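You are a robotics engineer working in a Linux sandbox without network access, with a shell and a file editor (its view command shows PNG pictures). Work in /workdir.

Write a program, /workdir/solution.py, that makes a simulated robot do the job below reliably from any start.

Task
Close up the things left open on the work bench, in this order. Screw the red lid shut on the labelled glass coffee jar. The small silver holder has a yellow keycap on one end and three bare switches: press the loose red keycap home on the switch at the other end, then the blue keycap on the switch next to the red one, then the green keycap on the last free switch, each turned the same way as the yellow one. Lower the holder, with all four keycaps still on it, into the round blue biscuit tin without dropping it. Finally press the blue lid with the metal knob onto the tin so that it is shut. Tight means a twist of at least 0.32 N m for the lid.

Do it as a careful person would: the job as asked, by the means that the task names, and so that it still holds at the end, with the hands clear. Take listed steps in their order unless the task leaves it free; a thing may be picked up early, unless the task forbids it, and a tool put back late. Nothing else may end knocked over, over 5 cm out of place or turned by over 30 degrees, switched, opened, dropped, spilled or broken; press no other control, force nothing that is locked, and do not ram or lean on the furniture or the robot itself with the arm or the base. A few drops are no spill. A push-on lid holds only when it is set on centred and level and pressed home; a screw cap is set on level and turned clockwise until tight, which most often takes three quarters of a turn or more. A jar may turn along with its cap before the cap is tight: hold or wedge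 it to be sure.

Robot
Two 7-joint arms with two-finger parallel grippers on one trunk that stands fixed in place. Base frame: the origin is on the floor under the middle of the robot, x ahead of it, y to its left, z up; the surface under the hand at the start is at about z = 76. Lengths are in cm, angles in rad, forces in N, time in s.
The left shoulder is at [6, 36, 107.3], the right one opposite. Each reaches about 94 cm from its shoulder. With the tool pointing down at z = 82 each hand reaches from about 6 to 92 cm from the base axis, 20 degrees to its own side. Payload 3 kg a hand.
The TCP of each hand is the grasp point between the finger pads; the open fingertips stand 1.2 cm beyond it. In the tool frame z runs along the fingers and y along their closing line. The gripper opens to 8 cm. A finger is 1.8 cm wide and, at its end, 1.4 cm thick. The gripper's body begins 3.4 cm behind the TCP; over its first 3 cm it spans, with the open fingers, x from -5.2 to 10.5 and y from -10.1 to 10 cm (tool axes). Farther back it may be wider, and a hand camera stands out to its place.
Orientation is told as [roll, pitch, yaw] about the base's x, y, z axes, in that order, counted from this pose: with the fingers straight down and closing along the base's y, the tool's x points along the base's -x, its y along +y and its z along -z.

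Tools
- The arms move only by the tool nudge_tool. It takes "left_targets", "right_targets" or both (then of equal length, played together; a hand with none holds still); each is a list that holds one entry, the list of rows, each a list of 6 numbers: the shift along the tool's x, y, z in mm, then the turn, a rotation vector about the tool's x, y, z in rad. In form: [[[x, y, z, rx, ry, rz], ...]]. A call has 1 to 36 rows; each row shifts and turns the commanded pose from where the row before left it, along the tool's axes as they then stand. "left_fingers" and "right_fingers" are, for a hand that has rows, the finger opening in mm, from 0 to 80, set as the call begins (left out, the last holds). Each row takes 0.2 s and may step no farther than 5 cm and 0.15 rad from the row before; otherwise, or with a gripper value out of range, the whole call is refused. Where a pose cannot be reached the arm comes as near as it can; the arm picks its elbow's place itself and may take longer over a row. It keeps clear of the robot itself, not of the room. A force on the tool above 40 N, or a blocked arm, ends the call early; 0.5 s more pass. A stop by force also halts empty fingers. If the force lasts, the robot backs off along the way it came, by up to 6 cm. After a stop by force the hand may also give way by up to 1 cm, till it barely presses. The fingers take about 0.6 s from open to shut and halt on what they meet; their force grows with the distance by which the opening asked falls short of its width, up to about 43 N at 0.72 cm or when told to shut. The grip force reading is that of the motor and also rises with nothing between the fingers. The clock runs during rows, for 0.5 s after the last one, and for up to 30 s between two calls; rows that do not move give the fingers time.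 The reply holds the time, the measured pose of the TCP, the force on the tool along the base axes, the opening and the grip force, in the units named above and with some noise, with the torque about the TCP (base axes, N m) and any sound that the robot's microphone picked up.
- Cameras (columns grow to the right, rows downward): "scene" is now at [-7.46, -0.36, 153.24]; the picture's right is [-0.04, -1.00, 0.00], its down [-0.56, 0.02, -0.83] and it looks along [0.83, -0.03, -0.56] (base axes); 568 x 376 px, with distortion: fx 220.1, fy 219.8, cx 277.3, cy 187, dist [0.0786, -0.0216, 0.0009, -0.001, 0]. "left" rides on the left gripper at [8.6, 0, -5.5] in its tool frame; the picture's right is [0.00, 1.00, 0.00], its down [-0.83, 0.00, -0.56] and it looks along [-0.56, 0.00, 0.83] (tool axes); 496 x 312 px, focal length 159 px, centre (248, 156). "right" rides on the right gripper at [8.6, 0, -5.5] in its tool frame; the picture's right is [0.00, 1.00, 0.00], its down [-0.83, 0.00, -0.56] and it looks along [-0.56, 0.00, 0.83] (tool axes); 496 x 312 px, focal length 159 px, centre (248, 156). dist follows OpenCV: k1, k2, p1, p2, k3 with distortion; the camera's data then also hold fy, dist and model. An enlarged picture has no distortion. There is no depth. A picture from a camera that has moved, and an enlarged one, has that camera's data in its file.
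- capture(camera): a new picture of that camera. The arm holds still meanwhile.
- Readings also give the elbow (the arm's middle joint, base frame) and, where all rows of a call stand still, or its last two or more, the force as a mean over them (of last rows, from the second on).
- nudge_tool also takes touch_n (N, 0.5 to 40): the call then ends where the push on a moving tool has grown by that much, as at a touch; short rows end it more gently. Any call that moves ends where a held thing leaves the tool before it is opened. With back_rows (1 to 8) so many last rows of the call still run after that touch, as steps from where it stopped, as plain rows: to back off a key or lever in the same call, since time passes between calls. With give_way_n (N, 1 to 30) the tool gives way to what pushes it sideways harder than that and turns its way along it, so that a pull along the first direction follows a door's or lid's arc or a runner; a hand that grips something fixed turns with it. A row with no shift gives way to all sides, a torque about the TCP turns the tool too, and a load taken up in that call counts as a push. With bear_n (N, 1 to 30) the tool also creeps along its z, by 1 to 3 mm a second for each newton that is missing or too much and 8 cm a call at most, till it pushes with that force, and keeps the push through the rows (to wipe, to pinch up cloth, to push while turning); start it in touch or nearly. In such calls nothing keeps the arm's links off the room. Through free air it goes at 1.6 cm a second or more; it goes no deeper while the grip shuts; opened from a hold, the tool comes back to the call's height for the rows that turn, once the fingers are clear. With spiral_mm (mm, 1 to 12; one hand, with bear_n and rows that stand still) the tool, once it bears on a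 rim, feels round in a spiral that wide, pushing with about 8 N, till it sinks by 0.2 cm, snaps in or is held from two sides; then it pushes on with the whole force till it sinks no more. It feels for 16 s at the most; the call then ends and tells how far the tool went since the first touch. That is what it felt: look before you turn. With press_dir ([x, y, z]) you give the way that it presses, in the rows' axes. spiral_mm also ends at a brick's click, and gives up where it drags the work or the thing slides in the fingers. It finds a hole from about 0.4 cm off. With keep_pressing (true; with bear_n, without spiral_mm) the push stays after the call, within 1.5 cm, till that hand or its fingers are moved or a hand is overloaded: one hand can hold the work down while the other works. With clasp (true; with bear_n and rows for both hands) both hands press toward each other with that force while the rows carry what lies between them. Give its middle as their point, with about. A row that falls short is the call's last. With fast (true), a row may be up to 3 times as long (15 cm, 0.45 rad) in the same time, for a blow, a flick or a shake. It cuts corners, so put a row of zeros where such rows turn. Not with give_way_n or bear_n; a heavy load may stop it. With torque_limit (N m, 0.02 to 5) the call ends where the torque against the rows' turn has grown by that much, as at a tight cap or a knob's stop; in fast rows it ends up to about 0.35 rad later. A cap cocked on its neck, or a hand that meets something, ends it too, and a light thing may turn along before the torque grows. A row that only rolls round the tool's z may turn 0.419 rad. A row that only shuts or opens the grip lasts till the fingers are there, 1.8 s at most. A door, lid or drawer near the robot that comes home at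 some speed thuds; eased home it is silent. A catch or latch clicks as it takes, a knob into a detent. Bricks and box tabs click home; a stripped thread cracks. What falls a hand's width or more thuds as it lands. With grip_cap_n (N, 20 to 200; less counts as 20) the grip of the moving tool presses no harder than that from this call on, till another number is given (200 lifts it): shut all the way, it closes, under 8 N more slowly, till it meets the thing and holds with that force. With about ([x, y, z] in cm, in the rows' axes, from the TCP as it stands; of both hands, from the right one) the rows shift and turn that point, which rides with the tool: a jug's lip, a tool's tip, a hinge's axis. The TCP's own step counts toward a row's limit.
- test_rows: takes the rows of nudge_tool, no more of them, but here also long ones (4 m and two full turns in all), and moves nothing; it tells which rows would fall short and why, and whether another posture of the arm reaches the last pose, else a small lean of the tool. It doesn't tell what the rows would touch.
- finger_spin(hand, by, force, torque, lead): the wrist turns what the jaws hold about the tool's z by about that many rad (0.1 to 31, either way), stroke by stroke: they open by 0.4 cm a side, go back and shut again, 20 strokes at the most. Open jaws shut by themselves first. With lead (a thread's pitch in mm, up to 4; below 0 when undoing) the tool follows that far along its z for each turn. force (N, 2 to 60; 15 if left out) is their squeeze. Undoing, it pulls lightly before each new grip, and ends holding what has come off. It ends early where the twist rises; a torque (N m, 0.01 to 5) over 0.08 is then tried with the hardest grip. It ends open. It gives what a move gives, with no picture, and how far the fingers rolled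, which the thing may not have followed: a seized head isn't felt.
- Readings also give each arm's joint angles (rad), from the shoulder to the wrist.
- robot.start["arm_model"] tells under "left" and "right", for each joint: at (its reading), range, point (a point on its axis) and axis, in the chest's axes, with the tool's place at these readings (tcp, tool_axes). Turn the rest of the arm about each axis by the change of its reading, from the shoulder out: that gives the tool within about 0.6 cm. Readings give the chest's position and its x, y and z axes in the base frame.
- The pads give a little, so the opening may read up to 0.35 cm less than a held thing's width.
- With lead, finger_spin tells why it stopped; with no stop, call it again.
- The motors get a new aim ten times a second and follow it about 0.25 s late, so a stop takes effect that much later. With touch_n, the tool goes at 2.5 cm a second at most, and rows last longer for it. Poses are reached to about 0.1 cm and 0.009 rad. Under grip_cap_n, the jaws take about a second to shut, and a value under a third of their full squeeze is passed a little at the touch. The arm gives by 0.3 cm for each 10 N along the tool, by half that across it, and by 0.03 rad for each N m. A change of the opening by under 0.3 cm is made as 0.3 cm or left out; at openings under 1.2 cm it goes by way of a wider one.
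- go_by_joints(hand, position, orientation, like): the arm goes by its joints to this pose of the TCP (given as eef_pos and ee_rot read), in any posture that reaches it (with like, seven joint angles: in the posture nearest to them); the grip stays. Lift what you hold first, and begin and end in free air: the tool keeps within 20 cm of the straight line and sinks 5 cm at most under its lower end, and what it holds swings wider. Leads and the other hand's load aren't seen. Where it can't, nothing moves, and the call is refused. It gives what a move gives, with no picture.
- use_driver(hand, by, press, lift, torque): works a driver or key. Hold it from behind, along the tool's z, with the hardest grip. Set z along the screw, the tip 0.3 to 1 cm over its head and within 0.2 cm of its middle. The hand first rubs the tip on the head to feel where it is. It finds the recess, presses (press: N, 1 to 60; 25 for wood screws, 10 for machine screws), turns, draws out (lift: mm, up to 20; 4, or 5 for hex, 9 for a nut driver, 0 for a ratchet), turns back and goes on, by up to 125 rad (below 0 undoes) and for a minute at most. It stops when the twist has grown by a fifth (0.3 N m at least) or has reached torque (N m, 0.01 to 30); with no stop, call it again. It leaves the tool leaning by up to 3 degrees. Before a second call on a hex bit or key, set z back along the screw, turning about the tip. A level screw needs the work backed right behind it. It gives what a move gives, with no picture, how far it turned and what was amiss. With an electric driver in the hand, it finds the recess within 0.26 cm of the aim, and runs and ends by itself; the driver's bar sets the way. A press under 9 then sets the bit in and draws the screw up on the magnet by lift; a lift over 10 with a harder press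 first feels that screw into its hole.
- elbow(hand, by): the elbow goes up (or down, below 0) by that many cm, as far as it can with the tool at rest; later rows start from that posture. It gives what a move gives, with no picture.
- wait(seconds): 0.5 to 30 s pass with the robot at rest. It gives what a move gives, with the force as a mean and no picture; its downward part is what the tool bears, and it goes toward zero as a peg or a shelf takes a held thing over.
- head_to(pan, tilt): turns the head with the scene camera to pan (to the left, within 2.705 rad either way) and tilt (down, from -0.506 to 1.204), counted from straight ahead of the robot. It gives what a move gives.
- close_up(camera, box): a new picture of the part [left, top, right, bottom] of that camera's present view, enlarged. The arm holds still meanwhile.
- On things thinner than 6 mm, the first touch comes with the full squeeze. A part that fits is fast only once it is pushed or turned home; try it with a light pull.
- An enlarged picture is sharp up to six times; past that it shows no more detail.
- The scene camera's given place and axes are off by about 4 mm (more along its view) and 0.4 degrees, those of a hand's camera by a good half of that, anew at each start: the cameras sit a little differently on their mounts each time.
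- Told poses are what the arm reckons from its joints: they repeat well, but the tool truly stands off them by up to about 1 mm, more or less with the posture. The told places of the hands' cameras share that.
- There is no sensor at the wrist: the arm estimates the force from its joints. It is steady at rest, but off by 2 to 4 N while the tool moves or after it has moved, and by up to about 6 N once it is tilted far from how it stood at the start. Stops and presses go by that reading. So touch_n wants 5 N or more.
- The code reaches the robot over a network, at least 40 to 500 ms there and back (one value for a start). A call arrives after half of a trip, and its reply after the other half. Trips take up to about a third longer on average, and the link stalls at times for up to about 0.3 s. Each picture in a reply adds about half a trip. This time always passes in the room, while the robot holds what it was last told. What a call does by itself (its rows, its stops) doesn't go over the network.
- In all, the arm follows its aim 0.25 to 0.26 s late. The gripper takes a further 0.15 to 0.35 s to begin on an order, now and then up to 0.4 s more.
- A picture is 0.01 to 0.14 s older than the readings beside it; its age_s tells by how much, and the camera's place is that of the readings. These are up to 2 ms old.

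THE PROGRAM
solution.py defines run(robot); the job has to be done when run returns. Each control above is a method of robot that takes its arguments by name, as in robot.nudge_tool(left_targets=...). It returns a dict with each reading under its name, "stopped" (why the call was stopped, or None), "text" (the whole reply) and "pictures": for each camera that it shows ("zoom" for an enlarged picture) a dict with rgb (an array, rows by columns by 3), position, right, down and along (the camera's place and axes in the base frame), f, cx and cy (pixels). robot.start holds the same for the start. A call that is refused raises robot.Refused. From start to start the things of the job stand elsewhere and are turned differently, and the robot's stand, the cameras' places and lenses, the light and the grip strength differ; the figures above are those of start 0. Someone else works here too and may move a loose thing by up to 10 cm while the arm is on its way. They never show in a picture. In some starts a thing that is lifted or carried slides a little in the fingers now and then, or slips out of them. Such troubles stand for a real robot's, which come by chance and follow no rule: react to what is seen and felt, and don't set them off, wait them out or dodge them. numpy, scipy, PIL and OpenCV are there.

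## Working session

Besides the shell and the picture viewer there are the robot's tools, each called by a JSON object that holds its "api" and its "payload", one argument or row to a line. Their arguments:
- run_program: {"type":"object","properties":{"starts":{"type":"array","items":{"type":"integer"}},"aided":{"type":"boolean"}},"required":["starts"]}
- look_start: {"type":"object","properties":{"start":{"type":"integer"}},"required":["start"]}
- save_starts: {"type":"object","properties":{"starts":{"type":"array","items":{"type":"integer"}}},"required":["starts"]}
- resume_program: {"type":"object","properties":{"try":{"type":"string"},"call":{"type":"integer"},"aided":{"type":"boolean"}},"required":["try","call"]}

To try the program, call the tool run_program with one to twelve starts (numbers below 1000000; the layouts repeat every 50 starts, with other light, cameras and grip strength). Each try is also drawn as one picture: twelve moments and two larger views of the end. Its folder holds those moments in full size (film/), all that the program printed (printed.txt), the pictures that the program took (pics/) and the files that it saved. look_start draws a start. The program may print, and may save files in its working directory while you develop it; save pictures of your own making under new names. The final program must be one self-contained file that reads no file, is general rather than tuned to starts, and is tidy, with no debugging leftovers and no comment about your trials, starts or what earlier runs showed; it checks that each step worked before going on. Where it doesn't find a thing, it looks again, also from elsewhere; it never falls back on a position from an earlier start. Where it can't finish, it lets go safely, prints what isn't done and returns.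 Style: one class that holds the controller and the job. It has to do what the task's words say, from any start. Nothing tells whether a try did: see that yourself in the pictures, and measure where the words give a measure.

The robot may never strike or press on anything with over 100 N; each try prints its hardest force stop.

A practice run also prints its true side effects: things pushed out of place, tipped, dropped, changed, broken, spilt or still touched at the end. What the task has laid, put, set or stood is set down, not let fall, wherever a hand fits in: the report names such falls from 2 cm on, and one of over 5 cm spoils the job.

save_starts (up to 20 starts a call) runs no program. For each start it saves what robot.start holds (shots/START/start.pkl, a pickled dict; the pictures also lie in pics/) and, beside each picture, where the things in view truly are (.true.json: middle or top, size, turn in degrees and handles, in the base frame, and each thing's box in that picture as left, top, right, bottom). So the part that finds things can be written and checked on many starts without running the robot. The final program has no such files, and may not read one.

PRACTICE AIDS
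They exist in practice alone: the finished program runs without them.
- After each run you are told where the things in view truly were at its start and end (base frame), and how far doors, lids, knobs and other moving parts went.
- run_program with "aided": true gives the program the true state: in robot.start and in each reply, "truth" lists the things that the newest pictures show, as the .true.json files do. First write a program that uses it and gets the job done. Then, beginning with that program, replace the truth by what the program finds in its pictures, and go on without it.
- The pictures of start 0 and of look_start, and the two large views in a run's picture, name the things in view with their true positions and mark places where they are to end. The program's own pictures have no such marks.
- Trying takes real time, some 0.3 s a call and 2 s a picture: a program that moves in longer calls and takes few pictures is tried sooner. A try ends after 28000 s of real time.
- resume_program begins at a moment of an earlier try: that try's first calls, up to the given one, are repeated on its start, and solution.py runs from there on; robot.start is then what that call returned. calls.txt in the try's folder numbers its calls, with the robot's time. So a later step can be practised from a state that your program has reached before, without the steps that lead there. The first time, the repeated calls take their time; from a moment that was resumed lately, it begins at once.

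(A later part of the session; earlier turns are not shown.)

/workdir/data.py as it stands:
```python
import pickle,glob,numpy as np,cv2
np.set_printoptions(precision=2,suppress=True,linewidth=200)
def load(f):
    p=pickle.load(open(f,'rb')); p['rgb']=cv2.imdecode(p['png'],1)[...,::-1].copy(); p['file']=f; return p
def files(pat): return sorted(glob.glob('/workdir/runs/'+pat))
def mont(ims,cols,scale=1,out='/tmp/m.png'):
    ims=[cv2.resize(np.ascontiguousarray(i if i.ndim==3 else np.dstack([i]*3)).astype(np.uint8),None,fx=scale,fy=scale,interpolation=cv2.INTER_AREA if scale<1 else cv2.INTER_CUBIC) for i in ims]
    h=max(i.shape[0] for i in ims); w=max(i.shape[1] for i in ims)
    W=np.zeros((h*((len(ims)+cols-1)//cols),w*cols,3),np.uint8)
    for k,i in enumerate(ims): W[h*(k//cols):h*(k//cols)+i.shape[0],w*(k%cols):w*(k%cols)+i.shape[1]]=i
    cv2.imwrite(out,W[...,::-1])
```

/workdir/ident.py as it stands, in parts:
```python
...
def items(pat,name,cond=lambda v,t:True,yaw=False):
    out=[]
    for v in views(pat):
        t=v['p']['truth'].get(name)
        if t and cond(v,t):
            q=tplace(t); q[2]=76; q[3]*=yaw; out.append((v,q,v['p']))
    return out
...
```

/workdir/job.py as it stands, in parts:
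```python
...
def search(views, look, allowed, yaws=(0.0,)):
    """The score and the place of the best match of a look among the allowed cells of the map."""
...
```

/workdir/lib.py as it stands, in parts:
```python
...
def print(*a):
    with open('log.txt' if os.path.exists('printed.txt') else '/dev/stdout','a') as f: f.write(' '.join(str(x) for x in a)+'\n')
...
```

{"api": "run_program", "payload": {
  "starts": [5011,900025,100,20016,1001,1002,1006,1014,1017,1018,1022,1028],
  "aided": true
}}

```text
start 5011: the program ran to its end; ended at 741 s after 408 calls; force stops 0; side effects: none; picture: runs/043_start5011/film.png
truly, at the start (base frame, cm): coffee jar middle [78.0, 17.3, 84.1], turned 147.0 degrees; keycap holder middle [75.4, 0.4, 77.0], turned -12.0 degrees; biscuit tin middle [70.0, -22.0, 80.2], turned -90.0 degrees; spare direction pad middle [58.1, -52.1, 80.3], slid to -0.0 (shut 0.0, open 0.2); spare blue thumb stick middle [57.2, -54.0, 81.1], turned to 0.0 degrees (shut 0.0, open 22.0); spare back bumper middle [60.5, -53.0, 79.8], slid to -0.0 (shut 0.0, open 0.1); game controller middle [55.9, -57.0, 78.2], turned -90.0 degrees; spare orange thumb stick middle [57.2, -59.7, 81.1], turned to 0.0 degrees (shut 0.0, open 22.0); lid middle [50.5, -11.0, 77.7], turned -90.0 degrees; kitchen scale middle [77.0, -52.0, 76.9], turned -90.0 degrees; kitchen scale tare button middle [68.4, -57.5, 77.9], slid to -0.0 (shut 0.0, open 0.2); lid middle [49.0, 19.0, 77.3], turned -90.0 degrees; spare next bumper middle [60.5, -61.0, 79.8], slid to -0.0 (shut 0.0, open 0.1); controller dock middle [89.0, -31.0, 78.1], turned -90.0 degrees; green keycap middle [69.0, -5.0, 76.5], turned 0.0 degrees; blue keycap middle [61.0, 15.0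, 76.5], turned 0.0 degrees
truly, at the end (base frame, cm): coffee jar middle [79.6, 17.7, 84.1], turned 147.0 degrees; biscuit tin middle [69.5, -22.2, 80.2], turned -90.0 degrees; cross screwdriver middle [45.0, -60.0, 77.5], turned -90.0 degrees; game controller middle [55.9, -57.0, 78.2], turned -90.0 degrees
truly, parts that move: spare direction pad slides from 0 (shut) to 2 (open) mm: -0 at the start, -0 to -0 on the way, -0 at the end; spare blue thumb stick turns from 0 (shut) to 22 (open) degrees: 0 at the start, 0 to 0 on the way, 0 at the end; spare back bumper slides from 0 (shut) to 1 (open) mm: -0 at the start, -0 to -0 on the way, -0 at the end; spare orange thumb stick turns from 0 (shut) to 22 (open) degrees: 0 at the start, 0 to 0 on the way, 0 at the end; kitchen scale tare button slides from 0 (shut) to 2 (open) mm: -0 at the start, -0 to -0 on the way, -0 at the end; spare next bumper slides from 0 (shut) to 1 (open) mm: -0 at the start, -0 to -0 on the way, -0 at the end; charger switch turns from 10 (shut) to -10 (open) degrees: 10 at the start, 10 to 10 on the way, 10 at the end; test button slides from 0 (shut) to 2 (open) mm: -0 at the start, -0 to -0 on the way, -0 at the end
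trouble: the red lid is not where it was

start 900025: the program ran to its end; ended at 713 s after 402 calls; force stops 0; side effects: none; picture: runs/043_start900025/film.png
truly, at the start (base frame, cm): coffee jar middle [49.5, 40.3, 84.1], turned 127.0 degrees; keycap holder middle [76.9, 6.9, 77.0], turned -28.0 degrees; biscuit tin middle [75.0, -17.0, 80.2], turned -90.0 degrees; lid middle [54.0, 24.0, 77.3], turned -90.0 degrees; blue keycap middle [66.0, 20.0, 76.5], turned 0.0 degrees; lid middle [55.5, -6.0, 77.7], turned -90.0 degrees; spare direction pad middle [63.1, -47.1, 80.3], slid to -0.0 (shut 0.0, open 0.2); spare blue thumb stick middle [62.2, -48.9, 81.1], turned to 0.0 degrees (shut 0.0, open 22.0); red keycap middle [74.0, 20.0, 76.5], turned 0.0 degrees; cell tester middle [80.0, 34.0, 77.8], turned -90.0 degrees
truly, at the end (base frame, cm): coffee jar middle [50.8, 40.4, 84.1], turned 128.0 degrees; keycap holder middle [73.4, -13.6, 77.4], turned -165.0 degrees; biscuit tin middle [75.2, -17.5, 80.2], turned -90.0 degrees; lid middle [50.8, 40.4, 91.3], turned 101.0 degrees; cross screwdriver middle [50.0, -55.0, 77.5], turned -90.0 degrees; game controller middle [60.9, -52.0, 78.2], turned -90.0 degrees
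truly, parts that move: spare direction pad slides from 0 (shut) to 2 (open) mm: -0 at the start, -0 to -0 on the way, -0 at the end; spare blue thumb stick turns from 0 (shut) to 22 (open) degrees: 0 at the start, 0 to 0 on the way, 0 at the end; spare orange thumb stick turns from 0 (shut) to 22 (open) degrees: 0 at the start, 0 to 0 on the way, 0 at the end; charger switch turns from 10 (shut) to -10 (open) degrees: 10 at the start, 10 to 10 on the way, 10 at the end; test button slides from 0 (shut) to 2 (open) mm: -0 at the start, -0 to -0 on the way, -0 at the end; kitchen scale tare button slides from 0 (shut) to 2 (open) mm: -0 at the start, -0 to -0 on the way, -0 at the end; spare back bumper slides from 0 (shut) to 1 (open) mm: -0 at the start, -0 to -0 on the way, -0 at the end; tester bay spring slides from 0 (shut) to 3 (open) mm: -0 at the start, -0 to -0 on the way, -0 at the end

start 100: the program ran to its end; ended at 977 s after 468 calls; force stops 0; side effects: none; picture: runs/043_start100/film.png
truly, at the start (base frame, cm): coffee jar middle [53.9, 33.1, 84.1], turned 174.0 degrees; keycap holder middle [71.3, 8.0, 77.0], turned -10.0 degrees; biscuit tin middle [70.0, -17.0, 80.2], turned -90.0 degrees; lid middle [49.0, 24.0, 77.3], turned -90.0 degrees; blue keycap middle [61.0, 20.0, 76.5], turned 0.0 degrees; red keycap middle [69.0, 20.0, 76.5], turned 0.0 degrees; cell tester middle [75.0, 34.0, 77.8], turned -90.0 degrees; yellow keycap middle [75.1, 7.3, 78.5], turned -10.0 degrees; lid middle [50.5, -6.0, 77.7], turned -90.0 degrees; charger switch middle [77.0, 46.6, 78.9], turned to 10.0 degrees (shut 10.0, open -10.0); green keycap middle [69.0, 0.0, 76.5], turned 0.0 degrees; microfibre cloth middle [95.9, 37.4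, 127.0], its own corners [[82.4, 54.3, 122.8], [82.9, 22.1, 122.3], [111.2, 21.2, 127.4], [111.4, 53.5, 127.3]], 94% lying open; spare direction pad middle [58.1, -47.1, 80.3], slid to -0.0 (shut 0.0, open 0.2); spare blue thumb stick middle [57.2, -48.9, 81.1], turned to 0.0 degrees (shut 0.0, open 22.0); power bank box middle [92.8, 9.4, 136.5], turned -69.0 degrees
truly, at the end (base frame, cm): coffee jar middle [54.0, 32.7, 84.1], turned 155.0 degrees; keycap holder middle [73.2, -14.5, 77.4], turned 119.0 degrees; biscuit tin middle [69.7, -17.2, 80.2], turned -90.0 degrees; cross screwdriver middle [45.0, -55.0, 77.5], turned -90.0 degrees; lid middle [54.0, 32.7, 91.3], turned 46.0 degrees; spare orange thumb stick middle [57.2, -54.6, 81.1], turned to 0.0 degrees (shut 0.0, open 22.0); game controller middle [55.9, -52.0, 78.2], turned -90.0 degrees
truly, parts that move: charger switch turns from 10 (shut) to -10 (open) degrees: 10 at the start, 10 to 10 on the way, 10 at the end; spare direction pad slides from 0 (shut) to 2 (open) mm: -0 at the start, -0 to -0 on the way, -0 at the end; spare blue thumb stick turns from 0 (shut) to 22 (open) degrees: 0 at the start, 0 to 0 on the way, 0 at the end; spare orange thumb stick turns from 0 (shut) to 22 (open) degrees: 0 at the start, 0 to 0 on the way, 0 at the end; test button slides from 0 (shut) to 2 (open) mm: -0 at the start, -0 to -0 on the way, -0 at the end; spare back bumper slides from 0 (shut) to 1 (open) mm: -0 at the start, -0 to -0 on the way, -0 at the end; spare next bumper slides from 0 (shut) to 1 (open) mm: -0 at the start, -0 to -0 on the way, -0 at the end; kitchen scale tare button slides from 0 (shut) to 2 (open) mm: -0 at the start, -0 to -0 on the way, -0 at the end
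trouble: the left hand did not get where it was sent

start 20016: the program ran to its end; ended at 681 s after 333 calls; force stops 0; side effects: none; picture: runs/043_start20016/film.png
truly, at the start (base frame, cm): coffee jar middle [50.7, 41.5, 84.1], turned -30.0 degrees; keycap holder middle [69.5, 8.3, 77.0], turned -98.0 degrees; biscuit tin middle [65.0, -27.0, 80.2], turned -90.0 degrees; lid middle [44.0, 14.0, 77.3], turned -90.0 degrees; blue keycap middle [56.0, 10.0, 76.5], turned 0.0 degrees; notebook middle [93.8, -29.1, 127.6], turned -93.0 degrees; red keycap middle [64.0, 10.0, 76.5], turned 0.0 degrees; test button middle [70.0, 26.2, 78.1], slid to -0.0 (shut 0.0, open 0.2); cell tester middle [70.0, 24.0, 77.8], turned -90.0 degrees; yellow keycap middle [69.0, 4.4, 78.5], turned -98.0 degrees; lid middle [45.5, -16.0, 77.7], turned -90.0 degrees; green keycap middle [64.0, -10.0, 76.5], turned 0.0 degrees; controller dock middle [84.0, -36.0, 78.1], turned -90.0 degrees; charger switch middle [72.0, 36.6, 78.9], turned to 10.0 degrees (shut 10.0, open -10.0); spare direction pad middle [53.1, -57.1, 80.3], slid to -0.0 (shut 0.0, open 0.2); spare back bumper middle [55.5, -58.0, 79.8], slid to -0.0 (shut 0.0, open 0.1)
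truly, at the end (base frame, cm): coffee jar middle [50.7, 41.7, 84.1], turned -31.0 degrees; keycap holder middle [68.7, -25.4, 77.4], turned -75.0 degrees; biscuit tin middle [64.8, -27.1, 80.2], turned -90.0 degrees; lid middle [50.7, 41.7, 91.3], turned 104.0 degrees; cross screwdriver middle [40.0, -65.0, 77.5], turned -90.0 degrees; game controller middle [50.9, -62.0, 78.2], turned -90.0 degrees; sticky notes middle [63.5, 62.0, 76.5], turned -85.0 degrees
truly, parts that move: test button slides from 0 (shut) to 2 (open) mm: -0 at the start, -0 to -0 on the way, -0 at the end; charger switch turns from 10 (shut) to -10 (open) degrees: 10 at the start, 10 to 10 on the way, 10 at the end; spare direction pad slides from 0 (shut) to 2 (open) mm: -0 at the start, -0 to -0 on the way, -0 at the end; spare back bumper slides from 0 (shut) to 1 (open) mm: -0 at the start, -0 to -0 on the way, -0 at the end; spare blue thumb stick turns from 0 (shut) to 22 (open) degrees: 0 at the start, 0 to 0 on the way, 0 at the end; spare orange thumb stick turns from 0 (shut) to 22 (open) degrees: 0 at the start, 0 to 0 on the way, 0 at the end; spare brake trigger slides from 0 (shut) to 4 (open) mm: -0 at the start, -0 to -0 on the way, -0 at the end; spare next bumper slides from 0 (shut) to 1 (open) mm: -0 at the start, -0 to -0 on the way, -0 at the end

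start 1001: the program ran to its end; ended at 747 s after 350 calls; force stops 0; side effects: none; picture: runs/043_start1001/film.png
truly, at the start (base frame, cm): coffee jar middle [54.3, 52.3, 84.1], turned -140.0 degrees; keycap holder middle [68.3, 6.3, 77.0], turned -161.0 degrees; biscuit tin middle [70.0, -17.0, 80.2], turned -90.0 degrees; test button middle [75.0, 36.2, 78.1], slid to -0.0 (shut 0.0, open 0.2); cell tester middle [75.0, 34.0, 77.8], turned -90.0 degrees; lid middle [49.0, 24.0, 77.3], turned -90.0 degrees; blue keycap middle [61.0, 20.0, 76.5], turned 0.0 degrees; red keycap middle [69.0, 20.0, 76.5], turned 0.0 degrees; charger switch middle [77.0, 46.6, 78.9], turned to 10.0 degrees (shut 10.0, open -10.0); lid middle [50.5, -6.0, 77.7], turned -90.0 degrees; spare direction pad middle [58.1, -47.1, 80.3], slid to -0.0 (shut 0.0, open 0.2); spare back bumper middle [60.5, -48.0, 79.8], slid to -0.0 (shut 0.0, open 0.1); green keycap middle [69.0, 0.0, 76.5], turned 0.0 degrees; spare blue thumb stick middle [57.2, -48.9, 81.1], turned to 0.0 degrees (shut 0.0, open 22.0); yellow keycap middle [64.6, 5.0, 78.5], turned -161.0 degrees; controller dock middle [89.0, -26.0, 78.1], turned -90.0 degrees
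truly, at the end (base frame, cm): coffee jar middle [54.4, 52.4, 84.1], turned -139.0 degrees; keycap holder middle [72.8, -14.3, 77.4], turned -59.0 degrees; biscuit tin middle [69.7, -17.2, 80.2], turned -90.0 degrees; lid middle [54.4, 52.4, 91.3], turned 117.0 degrees; cross screwdriver middle [45.0, -55.0, 77.5], turned -90.0 degrees; spare orange thumb stick middle [57.2, -54.6, 81.1], turned to 0.0 degrees (shut 0.0, open 22.0); spare blue thumb stick middle [57.2, -48.9, 81.1], turned to 0.0 degrees (shut 0.0, open 22.0); game controller middle [55.9, -52.0, 78.2], turned -90.0 degrees; spare direction pad middle [58.1, -47.1, 80.3], slid to -0.0 (shut 0.0, open 0.2)
truly, parts that move: test button slides from 0 (shut) to 2 (open) mm: -0 at the start, -0 to -0 on the way, -0 at the end; charger switch turns from 10 (shut) to -10 (open) degrees: 10 at the start, 10 to 10 on the way, 10 at the end; spare direction pad slides from 0 (shut) to 2 (open) mm: -0 at the start, -0 to -0 on the way, -0 at the end; spare back bumper slides from 0 (shut) to 1 (open) mm: -0 at the start, -0 to -0 on the way, -0 at the end; spare blue thumb stick turns from 0 (shut) to 22 (open) degrees: 0 at the start, 0 to 0 on the way, 0 at the end; spare orange thumb stick turns from 0 (shut) to 22 (open) degrees: 0 at the start, 0 to 0 on the way, 0 at the end; spare next bumper slides from 0 (shut) to 1 (open) mm: -0 at the start, -0 to -0 on the way, -0 at the end; kitchen scale tare button slides from 0 (shut) to 2 (open) mm: -0 at the start, -0 to -0 on the way, -0 at the end

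start 1002: the program ran to its end; ended at 688 s after 320 calls; force stops 0; side effects: none; picture: runs/043_start1002/film.png
truly, at the start (base frame, cm): coffee jar middle [55.0, 48.7, 84.1], turned 70.0 degrees; keycap holder middle [67.5, 8.6, 77.0], turned -169.0 degrees; biscuit tin middle [70.0, -17.0, 80.2], turned -90.0 degrees; lid middle [49.0, 24.0, 77.3], turned -90.0 degrees; blue keycap middle [61.0, 20.0, 76.5], turned 0.0 degrees; red keycap middle [69.0, 20.0, 76.5], turned 0.0 degrees; yellow keycap middle [63.7, 7.9, 78.5], turned -169.0 degrees; cell tester middle [75.0, 34.0, 77.8], turned -90.0 degrees; lid middle [50.5, -6.0, 77.7], turned -90.0 degrees; charger switch middle [77.0, 46.6, 78.9], turned to 10.0 degrees (shut 10.0, open -10.0); spare direction pad middle [58.1, -47.1, 80.3], slid to -0.0 (shut 0.0, open 0.2); spare blue thumb stick middle [57.2, -48.9, 81.1], turned to 0.0 degrees (shut 0.0, open 22.0); green keycap middle [69.0, 0.0, 76.5], turned 0.0 degrees
truly, at the end (base frame, cm): coffee jar middle [55.1, 49.0, 84.1], turned 70.0 degrees; keycap holder middle [73.5, -14.6, 77.4], turned -59.0 degrees; biscuit tin middle [69.6, -17.2, 80.2], turned -90.0 degrees; lid middle [55.1, 49.0, 91.3], turned 111.0 degrees; cross screwdriver middle [45.0, -55.0, 77.5], turned -90.0 degrees; spare orange thumb stick middle [57.2, -54.6, 81.1], turned to 0.0 degrees (shut 0.0, open 22.0); game controller middle [55.9, -52.0, 78.2], turned -90.0 degrees
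truly, parts that move: charger switch turns from 10 (shut) to -10 (open) degrees: 10 at the start, 10 to 10 on the way, 10 at the end; spare direction pad slides from 0 (shut) to 2 (open) mm: -0 at the start, -0 to -0 on the way, -0 at the end; spare blue thumb stick turns from 0 (shut) to 22 (open) degrees: 0 at the start, 0 to 0 on the way, 0 at the end; spare orange thumb stick turns from 0 (shut) to 22 (open) degrees: 0 at the start, 0 to 0 on the way, 0 at the end; test button slides from 0 (shut) to 2 (open) mm: -0 at the start, -0 to -0 on the way, -0 at the end; spare back bumper slides from 0 (shut) to 1 (open) mm: -0 at the start, -0 to -0 on the way, -0 at the end; kitchen scale tare button slides from 0 (shut) to 2 (open) mm: -0 at the start, -0 to -0 on the way, -0 at the end; tester bay spring slides from 0 (shut) to 3 (open) mm: -0 at the start, -0 to -0 on the way, -0 at the end

start 1006: the program ran to its end; ended at 627 s after 327 calls; force stops 1, the hardest at 40 N; side effects: none; picture: runs/043_start1006/film.png
truly, at the start (base frame, cm): coffee jar middle [48.4, 26.8, 84.1], turned 121.0 degrees; keycap holder middle [72.1, -1.0, 77.0], turned 27.0 degrees; biscuit tin middle [70.0, -27.0, 80.2], turned -90.0 degrees; lid middle [50.5, -16.0, 77.7], turned -90.0 degrees; green keycap middle [69.0, -10.0, 76.5], turned 0.0 degrees; lid middle [49.0, 14.0, 77.3], turned -90.0 degrees; blue keycap middle [61.0, 10.0, 76.5], turned 0.0 degrees; yellow keycap middle [75.6, 0.7, 78.5], turned 27.0 degrees; spare direction pad middle [58.1, -57.1, 80.3], slid to -0.0 (shut 0.0, open 0.2); spare blue thumb stick middle [57.2, -59.0, 81.1], turned to 0.0 degrees (shut 0.0, open 22.0); spare back bumper middle [60.5, -58.0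, 79.8], slid to -0.0 (shut 0.0, open 0.1); red keycap middle [69.0, 10.0, 76.5], turned 0.0 degrees; test button middle [75.0, 26.2, 78.1], slid to -0.0 (shut 0.0, open 0.2)
truly, at the end (base frame, cm): coffee jar middle [48.6, 26.8, 84.1], turned 110.0 degrees; keycap holder middle [73.6, -25.3, 77.4], turned 105.0 degrees; biscuit tin middle [70.0, -27.0, 80.2], turned -90.0 degrees; cross screwdriver middle [45.0, -65.0, 77.5], turned -90.0 degrees; spare blue thumb stick middle [57.2, -59.0, 81.1], turned to 0.0 degrees (shut 0.0, open 22.0); lid middle [48.6, 26.8, 91.3], turned 29.0 degrees; spare orange thumb stick middle [57.2, -64.7, 81.1], turned to 0.0 degrees (shut 0.0, open 22.0); spare direction pad middle [58.1, -57.1, 80.3], slid to -0.0 (shut 0.0, open 0.2); game controller middle [55.9, -62.0, 78.2], turned -90.0 degrees
truly, parts that move: spare direction pad slides from 0 (shut) to 2 (open) mm: -0 at the start, -0 to -0 on the way, -0 at the end; spare blue thumb stick turns from 0 (shut) to 22 (open) degrees: 0 at the start, 0 to 0 on the way, 0 at the end; spare back bumper slides from 0 (shut) to 1 (open) mm: -0 at the start, -0 to -0 on the way, -0 at the end; test button slides from 0 (shut) to 2 (open) mm: -0 at the start, -0 to -0 on the way, -0 at the end; spare orange thumb stick turns from 0 (shut) to 22 (open) degrees: 0 at the start, 0 to 0 on the way, 0 at the end; spare next bumper slides from 0 (shut) to 1 (open) mm: -0 at the start, -0 to -0 on the way, -0 at the end; charger switch turns from 10 (shut) to -10 (open) degrees: 10 at the start, 10 to 10 on the way, 10 at the end; tester bay spring slides from 0 (shut) to 3 (open) mm: -0 at the start, -0 to -0 on the way, -0 at the end

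start 1014: the program ran to its end; ended at 902 s after 428 calls; force stops 1, the hardest at 40 N; side effects: none; picture: runs/043_start1014/film.png
truly, at the start (base frame, cm): coffee jar middle [78.8, 21.4, 84.1], turned 106.0 degrees; keycap holder middle [71.7, 7.4, 77.0], turned -153.0 degrees; biscuit tin middle [70.0, -17.0, 80.2], turned -90.0 degrees; lid middle [49.0, 24.0, 77.3], turned -90.0 degrees; blue keycap middle [61.0, 20.0, 76.5], turned 0.0 degrees; lid middle [50.5, -6.0, 77.7], turned -90.0 degrees; red keycap middle [69.0, 20.0, 76.5], turned 0.0 degrees; spare direction pad middle [58.1, -47.1, 80.3], slid to -0.0 (shut 0.0, open 0.2); green keycap middle [69.0, 0.0, 76.5], turned 0.0 degrees; yellow keycap middle [68.2, 5.6, 78.5], turned -153.0 degrees; spare blue thumb stick middle [57.2, -48.9, 81.1], turned to 0.0 degrees (shut 0.0, open 22.0); spare back bumper middle [60.5, -48.0, 79.8], slid to -0.0 (shut 0.0, open 0.1); controller dock middle [89.0, -26.0, 78.1], turned -90.0 degrees; notebook middle [98.8, -19.1, 127.6], turned -93.0 degrees; test button middle [75.0, 36.2, 78.1], slid to -0.0 (shut 0.0, open 0.2); cell tester middle [75.0, 34.0, 77.8], turned -90.0 degrees
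truly, at the end (base frame, cm): coffee jar middle [79.0, 21.5, 84.1], turned 106.0 degrees; keycap holder middle [73.6, -15.3, 77.4], turned -72.0 degrees; biscuit tin middle [69.4, -17.2, 80.2], turned -90.0 degrees; cross screwdriver middle [45.0, -55.0, 77.5], turned -90.0 degrees; game controller middle [55.9, -52.0, 78.2], turned -90.0 degrees
truly, parts that move: spare direction pad slides from 0 (shut) to 2 (open) mm: -0 at the start, -0 to -0 on the way, -0 at the end; spare blue thumb stick turns from 0 (shut) to 22 (open) degrees: 0 at the start, 0 to 0 on the way, 0 at the end; spare back bumper slides from 0 (shut) to 1 (open) mm: -0 at the start, -0 to -0 on the way, -0 at the end; test button slides from 0 (shut) to 2 (open) mm: -0 at the start, -0 to -0 on the way, -0 at the end; spare orange thumb stick turns from 0 (shut) to 22 (open) degrees: 0 at the start, 0 to 0 on the way, 0 at the end; spare next bumper slides from 0 (shut) to 1 (open) mm: -0 at the start, -0 to -0 on the way, -0 at the end; charger switch turns from 10 (shut) to -10 (open) degrees: 10 at the start, 10 to 10 on the way, 10 at the end; kitchen scale tare button slides from 0 (shut) to 2 (open) mm: -0 at the start, -0 to -0 on the way, -0 at the end
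trouble: the green keycap lies awkwardly

start 1017: the program ran to its end; ended at 730 s after 363 calls; force stops 0; side effects: none; picture: runs/043_start1017/film.png
truly, at the start (base frame, cm): coffee jar middle [68.7, 37.6, 84.1], turned 10.0 degrees; keycap holder middle [76.1, 1.4, 77.0], turned -113.0 degrees; biscuit tin middle [75.0, -27.0, 80.2], turned -90.0 degrees; lid middle [55.5, -16.0, 77.7], turned -90.0 degrees; lid middle [54.0, 14.0, 77.3], turned -90.0 degrees; green keycap middle [74.0, -10.0, 76.5], turned 0.0 degrees; blue keycap middle [66.0, 10.0, 76.5], turned 0.0 degrees; yellow keycap middle [74.6, -2.2, 78.5], turned -113.0 degrees; red keycap middle [74.0, 10.0, 76.5], turned 0.0 degrees
truly, at the end (base frame, cm): coffee jar middle [68.8, 37.2, 84.1], turned 10.0 degrees; keycap holder middle [78.7, -25.4, 77.4], turned -76.0 degrees; biscuit tin middle [74.6, -27.1, 80.2], turned -90.0 degrees; cross screwdriver middle [50.0, -65.0, 77.5], turned -90.0 degrees; game controller middle [60.9, -62.0, 78.2], turned -90.0 degrees; lid middle [68.8, 37.2, 91.3], turned 100.0 degrees
truly, parts that move: spare blue thumb stick turns from 0 (shut) to 22 (open) degrees: 0 at the start, 0 to 0 on the way, 0 at the end; spare orange thumb stick turns from 0 (shut) to 22 (open) degrees: 0 at the start, 0 to 0 on the way, 0 at the end; spare direction pad slides from 0 (shut) to 2 (open) mm: -0 at the start, -0 to -0 on the way, -0 at the end; charger switch turns from 10 (shut) to -10 (open) degrees: 10 at the start, 10 to 10 on the way, 10 at the end; test button slides from 0 (shut) to 2 (open) mm: -0 at the start, -0 to -0 on the way, -0 at the end; tester bay spring slides from 0 (shut) to 3 (open) mm: -0 at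 the start, -0 to -0 on the way, -0 at the end; charger bay two spring slides from 0 (shut) to 3 (open) mm: -0 at the start, -0 to -0 on the way, -0 at the end; charger bay one spring slides from 0 (shut) to 3 (open) mm: -0 at the start, -0 to -0 on the way, -0 at the end

start 1018: the program ran to its end; ended at 689 s after 366 calls; force stops 0; side effects: none; picture: runs/043_start1018/film.png
truly, at the start (base frame, cm): coffee jar middle [40.3, 29.4, 84.1], turned 66.0 degrees; keycap holder middle [68.8, -2.7, 77.0], turned -86.0 degrees; biscuit tin middle [65.0, -22.0, 80.2], turned -90.0 degrees; lid middle [44.0, 19.0, 77.3], turned -90.0 degrees; blue keycap middle [56.0, 15.0, 76.5], turned 0.0 degrees; lid middle [45.5, -11.0, 77.7], turned -90.0 degrees; red keycap middle [64.0, 15.0, 76.5], turned 0.0 degrees; cell tester middle [70.0, 29.0, 77.8], turned -90.0 degrees; yellow keycap middle [69.0, -6.6, 78.5], turned -86.0 degrees; green keycap middle [64.0, -5.0, 76.5], turned 0.0 degrees
truly, at the end (base frame, cm): coffee jar middle [42.1, 29.3, 84.1], turned 66.0 degrees; keycap holder middle [62.9, -25.2, 77.4], turned -44.0 degrees; biscuit tin middle [65.7, -21.5, 80.2], turned -90.0 degrees; cross screwdriver middle [40.0, -60.0, 77.5], turned -90.0 degrees; lid middle [42.1, 29.3, 91.3], turned -168.0 degrees; game controller middle [50.9, -57.0, 78.2], turned -90.0 degrees
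truly, parts that move: spare blue thumb stick turns from 0 (shut) to 22 (open) degrees: 0 at the start, 0 to 0 on the way, 0 at the end; spare orange thumb stick turns from 0 (shut) to 22 (open) degrees: 0 at the start, 0 to 0 on the way, 0 at the end; spare direction pad slides from 0 (shut) to 2 (open) mm: -0 at the start, -0 to -0 on the way, -0 at the end; charger switch turns from 10 (shut) to -10 (open) degrees: 10 at the start, 10 to 10 on the way, 10 at the end; test button slides from 0 (shut) to 2 (open) mm: -0 at the start, -0 to -0 on the way, -0 at the end; spare back bumper slides from 0 (shut) to 1 (open) mm: -0 at the start, -0 to -0 on the way, -0 at the end; spare brake trigger slides from 0 (shut) to 4 (open) mm: -0 at the start, -0 to -0 on the way, -0 at the end; spare controller home button slides from 0 (shut) to 2 (open) mm: -0 at the start, -0 to -0 on the way, -0 at the end

start 1022: the program ran to its end; ended at 609 s after 304 calls; force stops 0; side effects: none; picture: runs/043_start1022/film.png
truly, at the start (base frame, cm): coffee jar middle [50.2, 37.9, 84.1], turned 21.0 degrees; keycap holder middle [71.4, 7.4, 77.0], turned 6.0 degrees; biscuit tin middle [70.0, -17.0, 80.2], turned -90.0 degrees; lid middle [49.0, 24.0, 77.3], turned -90.0 degrees; blue keycap middle [61.0, 20.0, 76.5], turned 0.0 degrees; red keycap middle [69.0, 20.0, 76.5], turned 0.0 degrees; cell tester middle [75.0, 34.0, 77.8], turned -90.0 degrees; lid middle [50.5, -6.0, 77.7], turned -90.0 degrees; charger switch middle [77.0, 46.6, 78.9], turned to 10.0 degrees (shut 10.0, open -10.0); yellow keycap middle [75.3, 7.8, 78.5], turned 6.0 degrees; green keycap middle [69.0, 0.0, 76.5], turned 0.0 degrees; spare direction pad middle [58.1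, -47.1, 80.3], slid to -0.0 (shut 0.0, open 0.2); spare blue thumb stick middle [57.2, -48.9, 81.1], turned to 0.0 degrees (shut 0.0, open 22.0); cell charger middle [82.0, 50.0, 78.1], turned -90.0 degrees
truly, at the end (base frame, cm): coffee jar middle [48.6, 38.0, 84.1], turned 7.0 degrees; keycap holder middle [73.1, -14.5, 77.4], turned 120.0 degrees; biscuit tin middle [69.9, -17.1, 80.2], turned -90.0 degrees; lid middle [48.6, 38.0, 91.3], turned 41.0 degrees; cross screwdriver middle [45.0, -55.0, 77.5], turned -90.0 degrees; game controller middle [55.9, -52.0, 78.2], turned -90.0 degrees
truly, parts that move: charger switch turns from 10 (shut) to -10 (open) degrees: 10 at the start, 10 to 10 on the way, 10 at the end; spare direction pad slides from 0 (shut) to 2 (open) mm: -0 at the start, -0 to -0 on the way, -0 at the end; spare blue thumb stick turns from 0 (shut) to 22 (open) degrees: 0 at the start, 0 to 0 on the way, 0 at the end; spare orange thumb stick turns from 0 (shut) to 22 (open) degrees: 0 at the start, 0 to 0 on the way, 0 at the end; test button slides from 0 (shut) to 2 (open) mm: -0 at the start, -0 to -0 on the way, -0 at the end; spare back bumper slides from 0 (shut) to 1 (open) mm: -0 at the start, -0 to -0 on the way, -0 at the end; spare next bumper slides from 0 (shut) to 1 (open) mm: -0 at the start, -0 to -0 on the way, -0 at the end; kitchen scale tare button slides from 0 (shut) to 2 (open) mm: -0 at the start, -0 to -0 on the way, -0 at the end

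start 1028: the program ran to its end; ended at 628 s after 317 calls; force stops 0; side effects: none; picture: runs/043_start1028/film.png
truly, at the start (base frame, cm): coffee jar middle [57.8, 25.5, 84.1], turned -172.0 degrees; keycap holder middle [74.1, 4.1, 77.0], turned -167.0 degrees; biscuit tin middle [70.0, -27.0, 80.2], turned -90.0 degrees; lid middle [49.0, 14.0, 77.3], turned -90.0 degrees; lid middle [50.5, -16.0, 77.7], turned -90.0 degrees; blue keycap middle [61.0, 10.0, 76.5], turned 0.0 degrees; yellow keycap middle [70.3, 3.2, 78.5], turned -167.0 degrees; red keycap middle [69.0, 10.0, 76.5], turned 0.0 degrees; cell tester middle [75.0, 24.0, 77.8], turned -90.0 degrees; green keycap middle [69.0, -10.0, 76.5], turned 0.0 degrees; spare direction pad middle [58.1, -57.1, 80.3], slid to -0.0 (shut 0.0, open 0.2); spare blue thumb stick middle [57.2, -58.9, 81.1], turned to 0.0 degrees (shut 0.0, open 22.0); microfibre cloth middle [95.9, 27.4, 127.0], its own corners [[82.4, 44.3, 122.8], [82.9, 12.1, 122.3], [111.2, 11.2, 127.4], [111.4, 43.5, 127.3]], 94% lying open
truly, at the end (base frame, cm): coffee jar middle [58.0, 25.6, 84.1], turned -170.0 degrees; keycap holder middle [73.7, -25.3, 77.4], turned -75.0 degrees; biscuit tin middle [69.8, -27.1, 80.2], turned -90.0 degrees; cross screwdriver middle [45.0, -65.0, 77.5], turned -90.0 degrees; game controller middle [55.9, -62.0, 78.2], turned -90.0 degrees; lid middle [58.0, 25.6, 91.4], turned 88.0 degrees
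truly, parts that move: spare direction pad slides from 0 (shut) to 2 (open) mm: -0 at the start, -0 to -0 on the way, -0 at the end; spare blue thumb stick turns from 0 (shut) to 22 (open) degrees: 0 at the start, 0 to 0 on the way, 0 at the end; spare orange thumb stick turns from 0 (shut) to 22 (open) degrees: 0 at the start, 0 to 0 on the way, 0 at the end; charger switch turns from 10 (shut) to -10 (open) degrees: 10 at the start, 10 to 10 on the way, 10 at the end; test button slides from 0 (shut) to 2 (open) mm: -0 at the start, -0 to -0 on the way, -0 at the end; spare back bumper slides from 0 (shut) to 1 (open) mm: -0 at the start, -0 to -0 on the way, -0 at the end; tester bay spring slides from 0 (shut) to 3 (open) mm: -0 at the start, -0 to -0 on the way, -0 at the end; left dock contact slides from 0 (shut) to 2 (open) mm: -0 at the start, -0 to -0 on the way, -0 at the end
```

```bash
cd /workdir; python3 chk.py 043 | cut -c1-220; grep -h DRIFT runs/043*/log.txt | grep -v "holder.*77.4" | cut -c1-200; grep -B6 "TROUBLE" runs/043_start5011/log.txt runs/043_start100/log.txt -h | cut -c1-250; cat > jy2.py <<'E'
import sys,re,glob
from data import *
for d in sorted(sum([glob.glob('/workdir/runs/'+a+'*') for a in sys.argv[1:]],[])):
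    seq=[]
    for f in sorted(glob.glob(d+'/p*jar.pkl')):
        p=pickle.load(open(f,'rb')); t=p['truth'].get('jar'); l=p['truth'].get('red lid')
        if t and l and l['centre'][2]>91 and p['lid_on']: seq.append('%s %d'%(f.split('/')[-1][1:4],(l['yaw']-t['yaw'])%360))
    print(d.split('/')[-1],seq)
E
python3 jy2.py 043
```

```text
043_start100 r -3.9/1.5/0 b -1.3/1.5/0 g 1.3/1.5/0 y 3.9/1.5/0 Htilt 0 Tz 0.13,-0.18 snaps 4 presses 3 putback 12 other set()
043_start1001 r -3.9/1.5/-2 b -1.4/1.5/0 g 1.3/1.5/0 y 3.8/1.5/0 Htilt 0 Tz -0.3,-0.07 snaps 4 presses 3 putback 5 other set()
043_start1002 r -3.9/1.5/0 b -1.3/1.5/0 g 1.3/1.5/0 y 3.9/1.5/0 Htilt 0 Tz -0.27,-0.04 snaps 4 presses 3 putback 4 other set()
043_start1006 r -3.9/1.5/0 b -1.4/1.5/2 g 1.2/1.5/0 y 3.8/1.5/0 Htilt 0 Tz 0.1,0.03 snaps 4 presses 3 putback 5 other set()
043_start1014 r -3.9/1.5/0 b -1.4/1.5/0 g 1.3/1.5/0 y 3.9/1.5/0 Htilt 0 Tz 0.03,0.11 snaps 4 presses 3 putback 7 other set()
043_start1017 r -3.8/1.5/-4 b -1.2/1.5/0 g 1.3/1.5/0 y 3.9/1.5/0 Htilt 0 Tz 0.03,-0.11 snaps 4 presses 3 putback 5 other set()
043_start1018 r -4.0/1.5/-2 b -1.3/1.5/0 g 1.3/1.5/0 y 3.9/1.5/0 Htilt 0 Tz -0.26,-0.01 snaps 4 presses 3 putback 4 other set()
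043_start1022 r -3.9/1.5/0 b -1.3/1.5/0 g 1.3/1.5/0 y 3.9/1.5/0 Htilt 0 Tz 0.02,-0.02 snaps 4 presses 3 putback 4 other set()
043_start1028 r -3.9/1.5/0 b -1.3/1.5/0 g 1.3/1.5/0 y 3.9/1.5/0 Htilt 0 Tz -0.14,0.03,-0.29 snaps 4 presses 3 putback 3 other set()
043_start20016 r -3.8/1.5/0 b -1.2/1.5/0 g 1.4/1.5/0 y 3.9/1.5/0 Htilt 0 Tz 0.14,0.01 snaps 4 presses 3 putback 4 other set()
043_start5011 r -3.9/1.5/0 b -1.3/1.5/0 g 1.3/1.5/-2 y 3.9/1.5/0 Htilt 0 Tz 0.2,0.1 snaps 4 presses 3 putback 6 other set()
043_start900025 r -3.9/1.5/0 b -1.3/1.5/0 g 1.3/1.5/0 y 3.8/1.5/0 Htilt 0 Tz 0.13,-0.19 snaps 4 presses 4 putback 6 other set()
      read_letter [0.89 0.61 0.73 0.57]
PRINT done: reading the yellow keycap
 58 153.2 l travel<fetch<put_lid_on [48.86 19.66 86.04 -0.    0.    0.  ] F [0.1, -2.1, 0.5] Tz 0.05 g 8.0 0.0  
 59 close_up left red lid
      locate Q 0.45 [49.15 19.1  76.    0.    0.    0.  ]
      ERR left red lid [-0.25  0.5 ] yaw 0.000 tilt 0 seen 0.0 76.0 [76.0, 78.6]
TROUBLE Trouble('the red lid is not where it was') 
--
335 680.6 l set_fingers<pinch_keycap<take [69.71 -0.41 77.53 -1.11  0.    0.  ] F [0.1, 1.4, 0.8] Tz 0.07 g 1.94 0.0  
336 683.0 l pinch_keycap<take<fetch [69.71 -0.43 77.2  -1.11  0.    0.  ] F [-3.8, 1.6, 7.3] Tz 0.12 g 1.96 0.6  
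337 684.3 l pinch_keycap<take<fetch [69.71 -0.43 77.2  -1.11  0.    0.  ] F [-1.5, 0.4, 4.2] Tz 0.09 g 1.96 0.1  
338 686.2 l set_fingers<pinch_keycap<take [69.72 -0.44 77.21 -1.11  0.    0.  ] F [-1.7, 0.7, 4.1] Tz 0.11 g 1.66 8.1  
339 688.1 l pinch_keycap<take<fetch [69.71 -0.4  77.69 -1.11  0.    0.  ] F [-1.8, 0.7, 2.7] Tz -0.01 g 1.49 3.8  
340 689.7 l travel<hover_over_switch<put_on_switch [69.99  0.4  80.31 -1.02  0.    0.  ] F [0.2, 0.4, 1.4] Tz -0.16 g 1.46 3.1 ([70.1, 0.2, 78.9], 7) ['stopped in row 4 (left hand): the held thing left the tool; the commanded pose is now the measured
TROUBLE Trouble('the left hand did not get where it was sent') 
043_start100 ['078 280', '376 251']
043_start1001 ['079 282', '101 256', '109 256']
043_start1002 ['081 67', '103 42', '111 41']
043_start1006 ['077 302']
043_start1014 ['084 6', '107 337', '115 337', '251 337', '253 337']
043_start1017 ['078 122', '102 90', '113 90']
043_start1018 ['085 154', '107 126', '116 126']
043_start1022 ['080 60']
043_start1028 ['081 287', '103 258', '112 258']
043_start20016 ['078 158', '103 134', '112 135']
043_start5011 ['112 339', '135 296', '146 296', '162 296', '170 295']
043_start900025 ['082 359', '105 333', '113 333']
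```

```bash
cd /workdir && grep -h "mount_error\|ERR\|locate" runs/043_start5011/log.txt | head -60 | cut -c1-140; for d in runs/041* runs/043*; do echo -n "$d "; grep ERR $d/log.txt | python3 -c "
import sys,re,numpy as np
E={'left':[],'right':[]}
for l in sys.stdin:
    m=re.search(r'ERR (\w+) (.*?) \[(.*?)\] yaw .* tilt 0 ',l)
    if m: E[m[1]].append(np.linalg.norm(np.array(m[3].split(),float)))
print({k:'%.2f/%.2f'%(np.median(v),np.percentile(v,90)) for k,v in E.items() if v})"; done
```

```text
      mount_error [-0.07 -0.05  0.01  0.11 -0.02 -0.13]
      mount_error [ 0.12  0.1  -0.38 -0.    0.01 -0.  ]
      locate Q 0.56 [78.02 17.62 76.    0.    0.    0.  ]
      ERR left jar [0.02 0.32] yaw 0.000 tilt 0 seen 0.0 76.0 [76.0, 92.3]
      mount_error [ 0.12  0.11 -0.3   0.02  0.02 -0.01]
      mount_error [-0.07  0.02 -0.04  0.14 -0.01 -0.14]
      locate Q 0.74 [75.46  0.46 76.    6.07  0.    0.  ]
      ERR left holder [0.06 0.06] yaw -0.005 tilt 0 seen 0.0 76.0 [76.0, 77.9]
      locate Q 0.45 [49.15 19.1  76.    0.    0.    0.  ]
      ERR left red lid [-0.25  0.5 ] yaw 0.000 tilt 0 seen 0.0 76.0 [76.0, 78.6]
      locate Q 0.70 [78.06 17.62 76.    0.    0.    0.  ]
      ERR left jar [0.06 0.32] yaw 0.000 tilt 0 seen 0.0 76.0 [76.0, 92.3]
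      locate Q 0.50 [49.14 19.1  76.    0.    0.    0.  ]
      ERR left red lid [0.14 0.1 ] yaw 0.000 tilt 0 seen 0.0 76.0 [76.0, 78.6]
      locate Q 0.78 [77.95 17.58 76.    0.    0.    0.  ]
      ERR left jar [-0.05  0.28] yaw 0.000 tilt 0 seen 0.0 76.0 [76.0, 92.3]
      locate Q 0.77 [78.22 17.68 76.    0.    0.    0.  ]
      ERR left jar [0.12 0.18] yaw 0.000 tilt 0 seen 0.0 76.0 [76.0, 92.3]
134 321.9 l travel<fetch<relocate [74.98 14.59 99.13  0.   -0.    0.  ] F [1.4, 0.2, 0.9] Tz 0.16 g 8.0 0.1  
      locate Q 0.48 [75.03 14.51 76.    0.    0.    0.  ]
      ERR left jar [0.13 0.11] yaw 0.000 tilt 0 seen 0.0 76.0 [76.0, 92.3]
136 323.0 l take<fetch<relocate [74.98 14.58 99.12  0.   -0.    0.  ] F [1.6, 0.0, 1.0] Tz 0.15 g 8.0 0.0  
142 333.1 l travel<set_down<relocate [78.19 17.69 92.53  0.54  0.01  0.  ] F [-0.2, -1.7, -3.1] Tz 0.04 g 6.38 40.3 ([78.1, 17.7, 84.5], 0) 
143 334.9 l lower<set_down<relocate [78.22 17.67 92.13  0.54  0.01  0.  ] F [-0.5, -1.4, -2.4] Tz 0.1 g 6.38 40.2 ([78.2, 17.7, 84.2], 0) ['
145 338.0 l let_go<set_down<relocate [78.17 17.72 96.11  0.54  0.01  0.  ] F [-0.8, -0.9, -0.7] Tz -0.08 g 8.0 0.2  
      locate Q 0.61 [78.24 17.84 76.    0.54  0.    0.  ]
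      ERR left jar [0.14 0.14] yaw 0.000 tilt 0 seen 0.0 76.0 [76.0, 92.3]
      locate Q 0.77 [69.07 15.13 76.   -0.01  0.    0.  ]
      locate Q 0.55 [69.05 15.07 76.   -0.01  0.    0.  ]
      ERR left red keycap [0.07 0.13] yaw -0.015 tilt 0 seen 0.0 76.0 [76.0, 76.9]
149 345.2 l travel<fetch<relocate [75.09  0.47 84.95 -0.17 -0.26  0.  ] F [1.1, -1.3, -0.8] Tz 0.14 g 5.79 0.2  
      locate Q 0.83 [75.57  0.48 76.    6.07  0.    0.  ]
      ERR left holder [0.17 0.08] yaw -0.004 tilt 0 seen 0.0 76.0 [76.0, 77.9]
151 346.1 l take<fetch<relocate [75.56  0.43 84.94 -0.21 -0.26  0.  ] F [-0.6, -1.4, 2.6] Tz 0.12 g 5.79 0.0  
156 354.6 l travel<set_down<relocate [73.45  0.46 78.38 -0.18 -0.26  0.  ] F [1.8, -0.9, -1.7] Tz 0.18 g 4.16 41.1 ([73.3, 0.5, 77.4], 0) 
157 356.5 l lower<set_down<relocate [73.52  0.48 77.94 -0.18 -0.26 -0.  ] F [1.1, -1.3, 0.0] Tz 0.16 g 4.16 40.4 ([73.4, 0.5, 77.0], 0) ['st
159 359.6 l let_go<set_down<relocate [73.51  0.48 81.93 -0.18 -0.26 -0.  ] F [0.0, -1.1, 0.6] Tz 0.0 g 5.76 0.1  
      locate Q 0.68 [73.53  0.55 76.    6.1   0.    0.  ]
      ERR left holder [0.13 0.05] yaw -0.005 tilt 0 seen 0.0 76.0 [76.0, 77.9]
161 363.9 l travel<fetch<relocate [78.2  17.83 99.04  0.55  0.   -0.  ] F [1.5, -0.6, 1.1] Tz 0.05 g 7.96 0.0  
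      locate Q 0.62 [78.23 17.84 76.    0.54  0.    0.  ]
      ERR left jar [0.13 0.14] yaw 0.000 tilt 0 seen 0.0 76.0 [76.0, 92.3]
163 364.9 l take<fetch<relocate [78.21 17.82 99.06  0.55  0.   -0.  ] F [1.6, -0.5, 1.0] Tz 0.06 g 7.96 0.1  
166 371.9 l travel<set_down<relocate [79.72 17.9  92.49  0.54  0.    0.  ] F [0.8, 0.2, -3.6] Tz 0.06 g 6.4 40.8 ([79.6, 17.8, 84.6], 0) 
167 373.8 l lower<set_down<relocate [79.71 17.84 92.04  0.54  0.    0.  ] F [-0.2, -0.1, -3.0] Tz 0.18 g 6.4 40.9 ([79.6, 17.7, 84.2], 0) ['
169 376.7 l let_go<set_down<relocate [79.7  17.84 96.02  0.55  0.    0.  ] F [1.4, -1.9, 0.1] Tz 0.08 g 8.0 0.0  
      locate Q 0.62 [79.68 17.86 76.    0.54  0.    0.  ]
      ERR left jar [0.08 0.16] yaw 0.000 tilt 0 seen 0.0 76.0 [76.0, 92.3]
      locate Q 0.77 [69.06 15.13 76.   -0.    0.    0.  ]
      locate Q 0.48 [69.03 15.07 76.   -0.1   0.    0.  ]
      ERR left red keycap [0.06 0.13] yaw -0.000 tilt 0 seen 0.0 76.0 [76.0, 76.9]
      locate Q 0.92 [68.84 15.08 76.    0.38  0.    0.  ]
      locate Q 0.59 [68.81 15.11 76.    0.38  0.    0.  ]
      ERR left red keycap [0.04 0.08] yaw 0.015 tilt 0 seen 0.0 76.0 [76.0, 76.9]
      locate Q 0.88 [68.85 15.09 76.    0.38  0.    0.  ]
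      locate Q 0.62 [68.83 15.12 76.    0.36  0.    0.  ]
      ERR left red keycap [0.05 0.09] yaw 0.017 tilt 0 seen 0.0 76.0 [76.0, 76.9]
      locate Q 0.88 [68.76 15.11 76.    0.4   0.    0.  ]
      locate Q 0.64 [68.72 15.13 76.    0.38  0.    0.  ]
      ERR left red keycap [0.06 0.11] yaw 0.017 tilt 0 seen 0.0 76.0 [76.0, 76.9]
runs/041_start100 {'left': '0.11/0.17', 'right': '0.11/0.15'}
runs/041_start104 {'left': '0.12/0.15', 'right': '0.16/0.21'}
runs/041_start157 {'left': '0.09/0.12', 'right': '0.07/0.18'}
runs/041_start20016 {'left': '0.09/0.11', 'right': '0.08/0.16'}
runs/041_start212 {'left': '0.08/0.11', 'right': '0.08/0.10'}
runs/041_start319 {'left': '0.11/0.16', 'right': '0.07/0.11'}
runs/041_start421 {'left': '0.08/0.13', 'right': '0.09/0.14'}
runs/041_start523 {'left': '0.15/0.20', 'right': '0.08/0.10'}
runs/041_start58 {'left': '0.11/0.17', 'right': '0.09/0.13'}
runs/041_start59 {'left': '0.11/0.16', 'right': '0.05/0.07'}
runs/041_start627 {'left': '0.13/0.18', 'right': '0.04/0.07'}
runs/041_start729 {'left': '0.15/0.22', 'right': '0.09/0.13'}
runs/043_start100 {'left': '0.11/0.14', 'right': '0.07/0.08'}
runs/043_start1001 {'left': '0.13/0.16', 'right': '0.20/0.24'}
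runs/043_start1002 {'left': '0.09/0.14', 'right': '0.15/0.18'}
runs/043_start1006 {'left': '0.07/0.10', 'right': '0.14/0.18'}
runs/043_start1014 {'left': '0.06/0.12', 'right': '0.23/0.27'}
runs/043_start1017 {'left': '0.12/0.15', 'right': '0.06/0.14'}
runs/043_start1018 {'left': '0.11/0.15', 'right': '0.12/0.17'}
runs/043_start1022 {'left': '0.04/0.07', 'right': '0.03/0.07'}
runs/043_start1028 {'left': '0.09/0.11', 'right': '0.11/0.13'}
runs/043_start20016 {'left': '0.10/0.14', 'right': '0.08/0.10'}
runs/043_start5011 {'left': '0.13/0.26', 'right': '0.11/0.22'}
runs/043_start900025 {'left': '0.10/0.15', 'right': '0.11/0.13'}
```

```bash
cd /workdir && cat vw.py data.py; for d in runs/041* runs/043*; do grep -B1 "ERR .* red lid" $d/log.txt | grep -o "Q [0-9.]*" | head -1 | cut -c3- | tr '\n' ' '; done; ls runs/043_start5011/p0[0-9][0-9]*z*
```

```text
from data import *
import job
from job import *
class Fake(BenchJob):
    def __init__(s,p):
        h=p['camera']; s.state=p['state']; s.held=p['held']; s.cast={h:p['cal'][0]}; s.mount_error={h:p['cal'][1]}
        s.shoulder={'left':np.array([6,36,107.3]),'right':np.array([6,-36,107.3])}; s.places=p['places']; s.fitted=p['fitted']; s.lid_on=p['lid_on']
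def V(pat,load_=True):
    for f in files(pat):
        p=load(f); s=Fake(p); v=s.view(p['camera'],p,load_); v['p']=p; v['s']=s; v['pose']=s.measured(p['camera']); v['id']=f.split('/')[-2]+'/'+f.split('/')[-1][:4]
        yield v
def draw(v,parts,pose,scale=1):
    im=v['p']['rgb'].copy()
    for P,_ in parts: cv2.polylines(im,[cv2.convexHull((pixels(v,placed(P,pose))*8).astype(np.int32))],True,(255,255,255),1,cv2.LINE_AA,3)
    return im
import pickle,glob,numpy as np,cv2
np.set_printoptions(precision=2,suppress=True,linewidth=200)
def load(f):
    p=pickle.load(open(f,'rb')); p['rgb']=cv2.imdecode(p['png'],1)[...,::-1].copy(); p['file']=f; return p
def files(pat): return sorted(glob.glob('/workdir/runs/'+pat))
def mont(ims,cols,scale=1,out='/tmp/m.png'):
    ims=[cv2.resize(np.ascontiguousarray(i if i.ndim==3 else np.dstack([i]*3)).astype(np.uint8),None,fx=scale,fy=scale,interpolation=cv2.INTER_AREA if scale<1 else cv2.INTER_CUBIC) for i in ims]
    h=max(i.shape[0] for i in ims); w=max(i.shape[1] for i in ims)
    W=np.zeros((h*((len(ims)+cols-1)//cols),w*cols,3),np.uint8)
    for k,i in enumerate(ims): W[h*(k//cols):h*(k//cols)+i.shape[0],w*(k%cols):w*(k%cols)+i.shape[1]]=i
    cv2.imwrite(out,W[...,::-1])
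0.92 0.94 0.88 0.98 0.95 0.92 0.92 0.94 0.91 0.95 0.95 0.66 0.89 0.92 0.92 0.91 0.94 0.98 0.86 0.94 0.92 0.94 0.45 0.92 runs/043_start5011/p030_left_z_jar.pkl
runs/043_start5011/p056_left_z_holder.pkl
runs/043_start5011/p057_left_z_readlegend.pkl
runs/043_start5011/p059_left_z_redlid.pkl
runs/043_start5011/p094_left_z_jar.pkl
runs/043_start5011/p096_left_z_redlid.pkl
```

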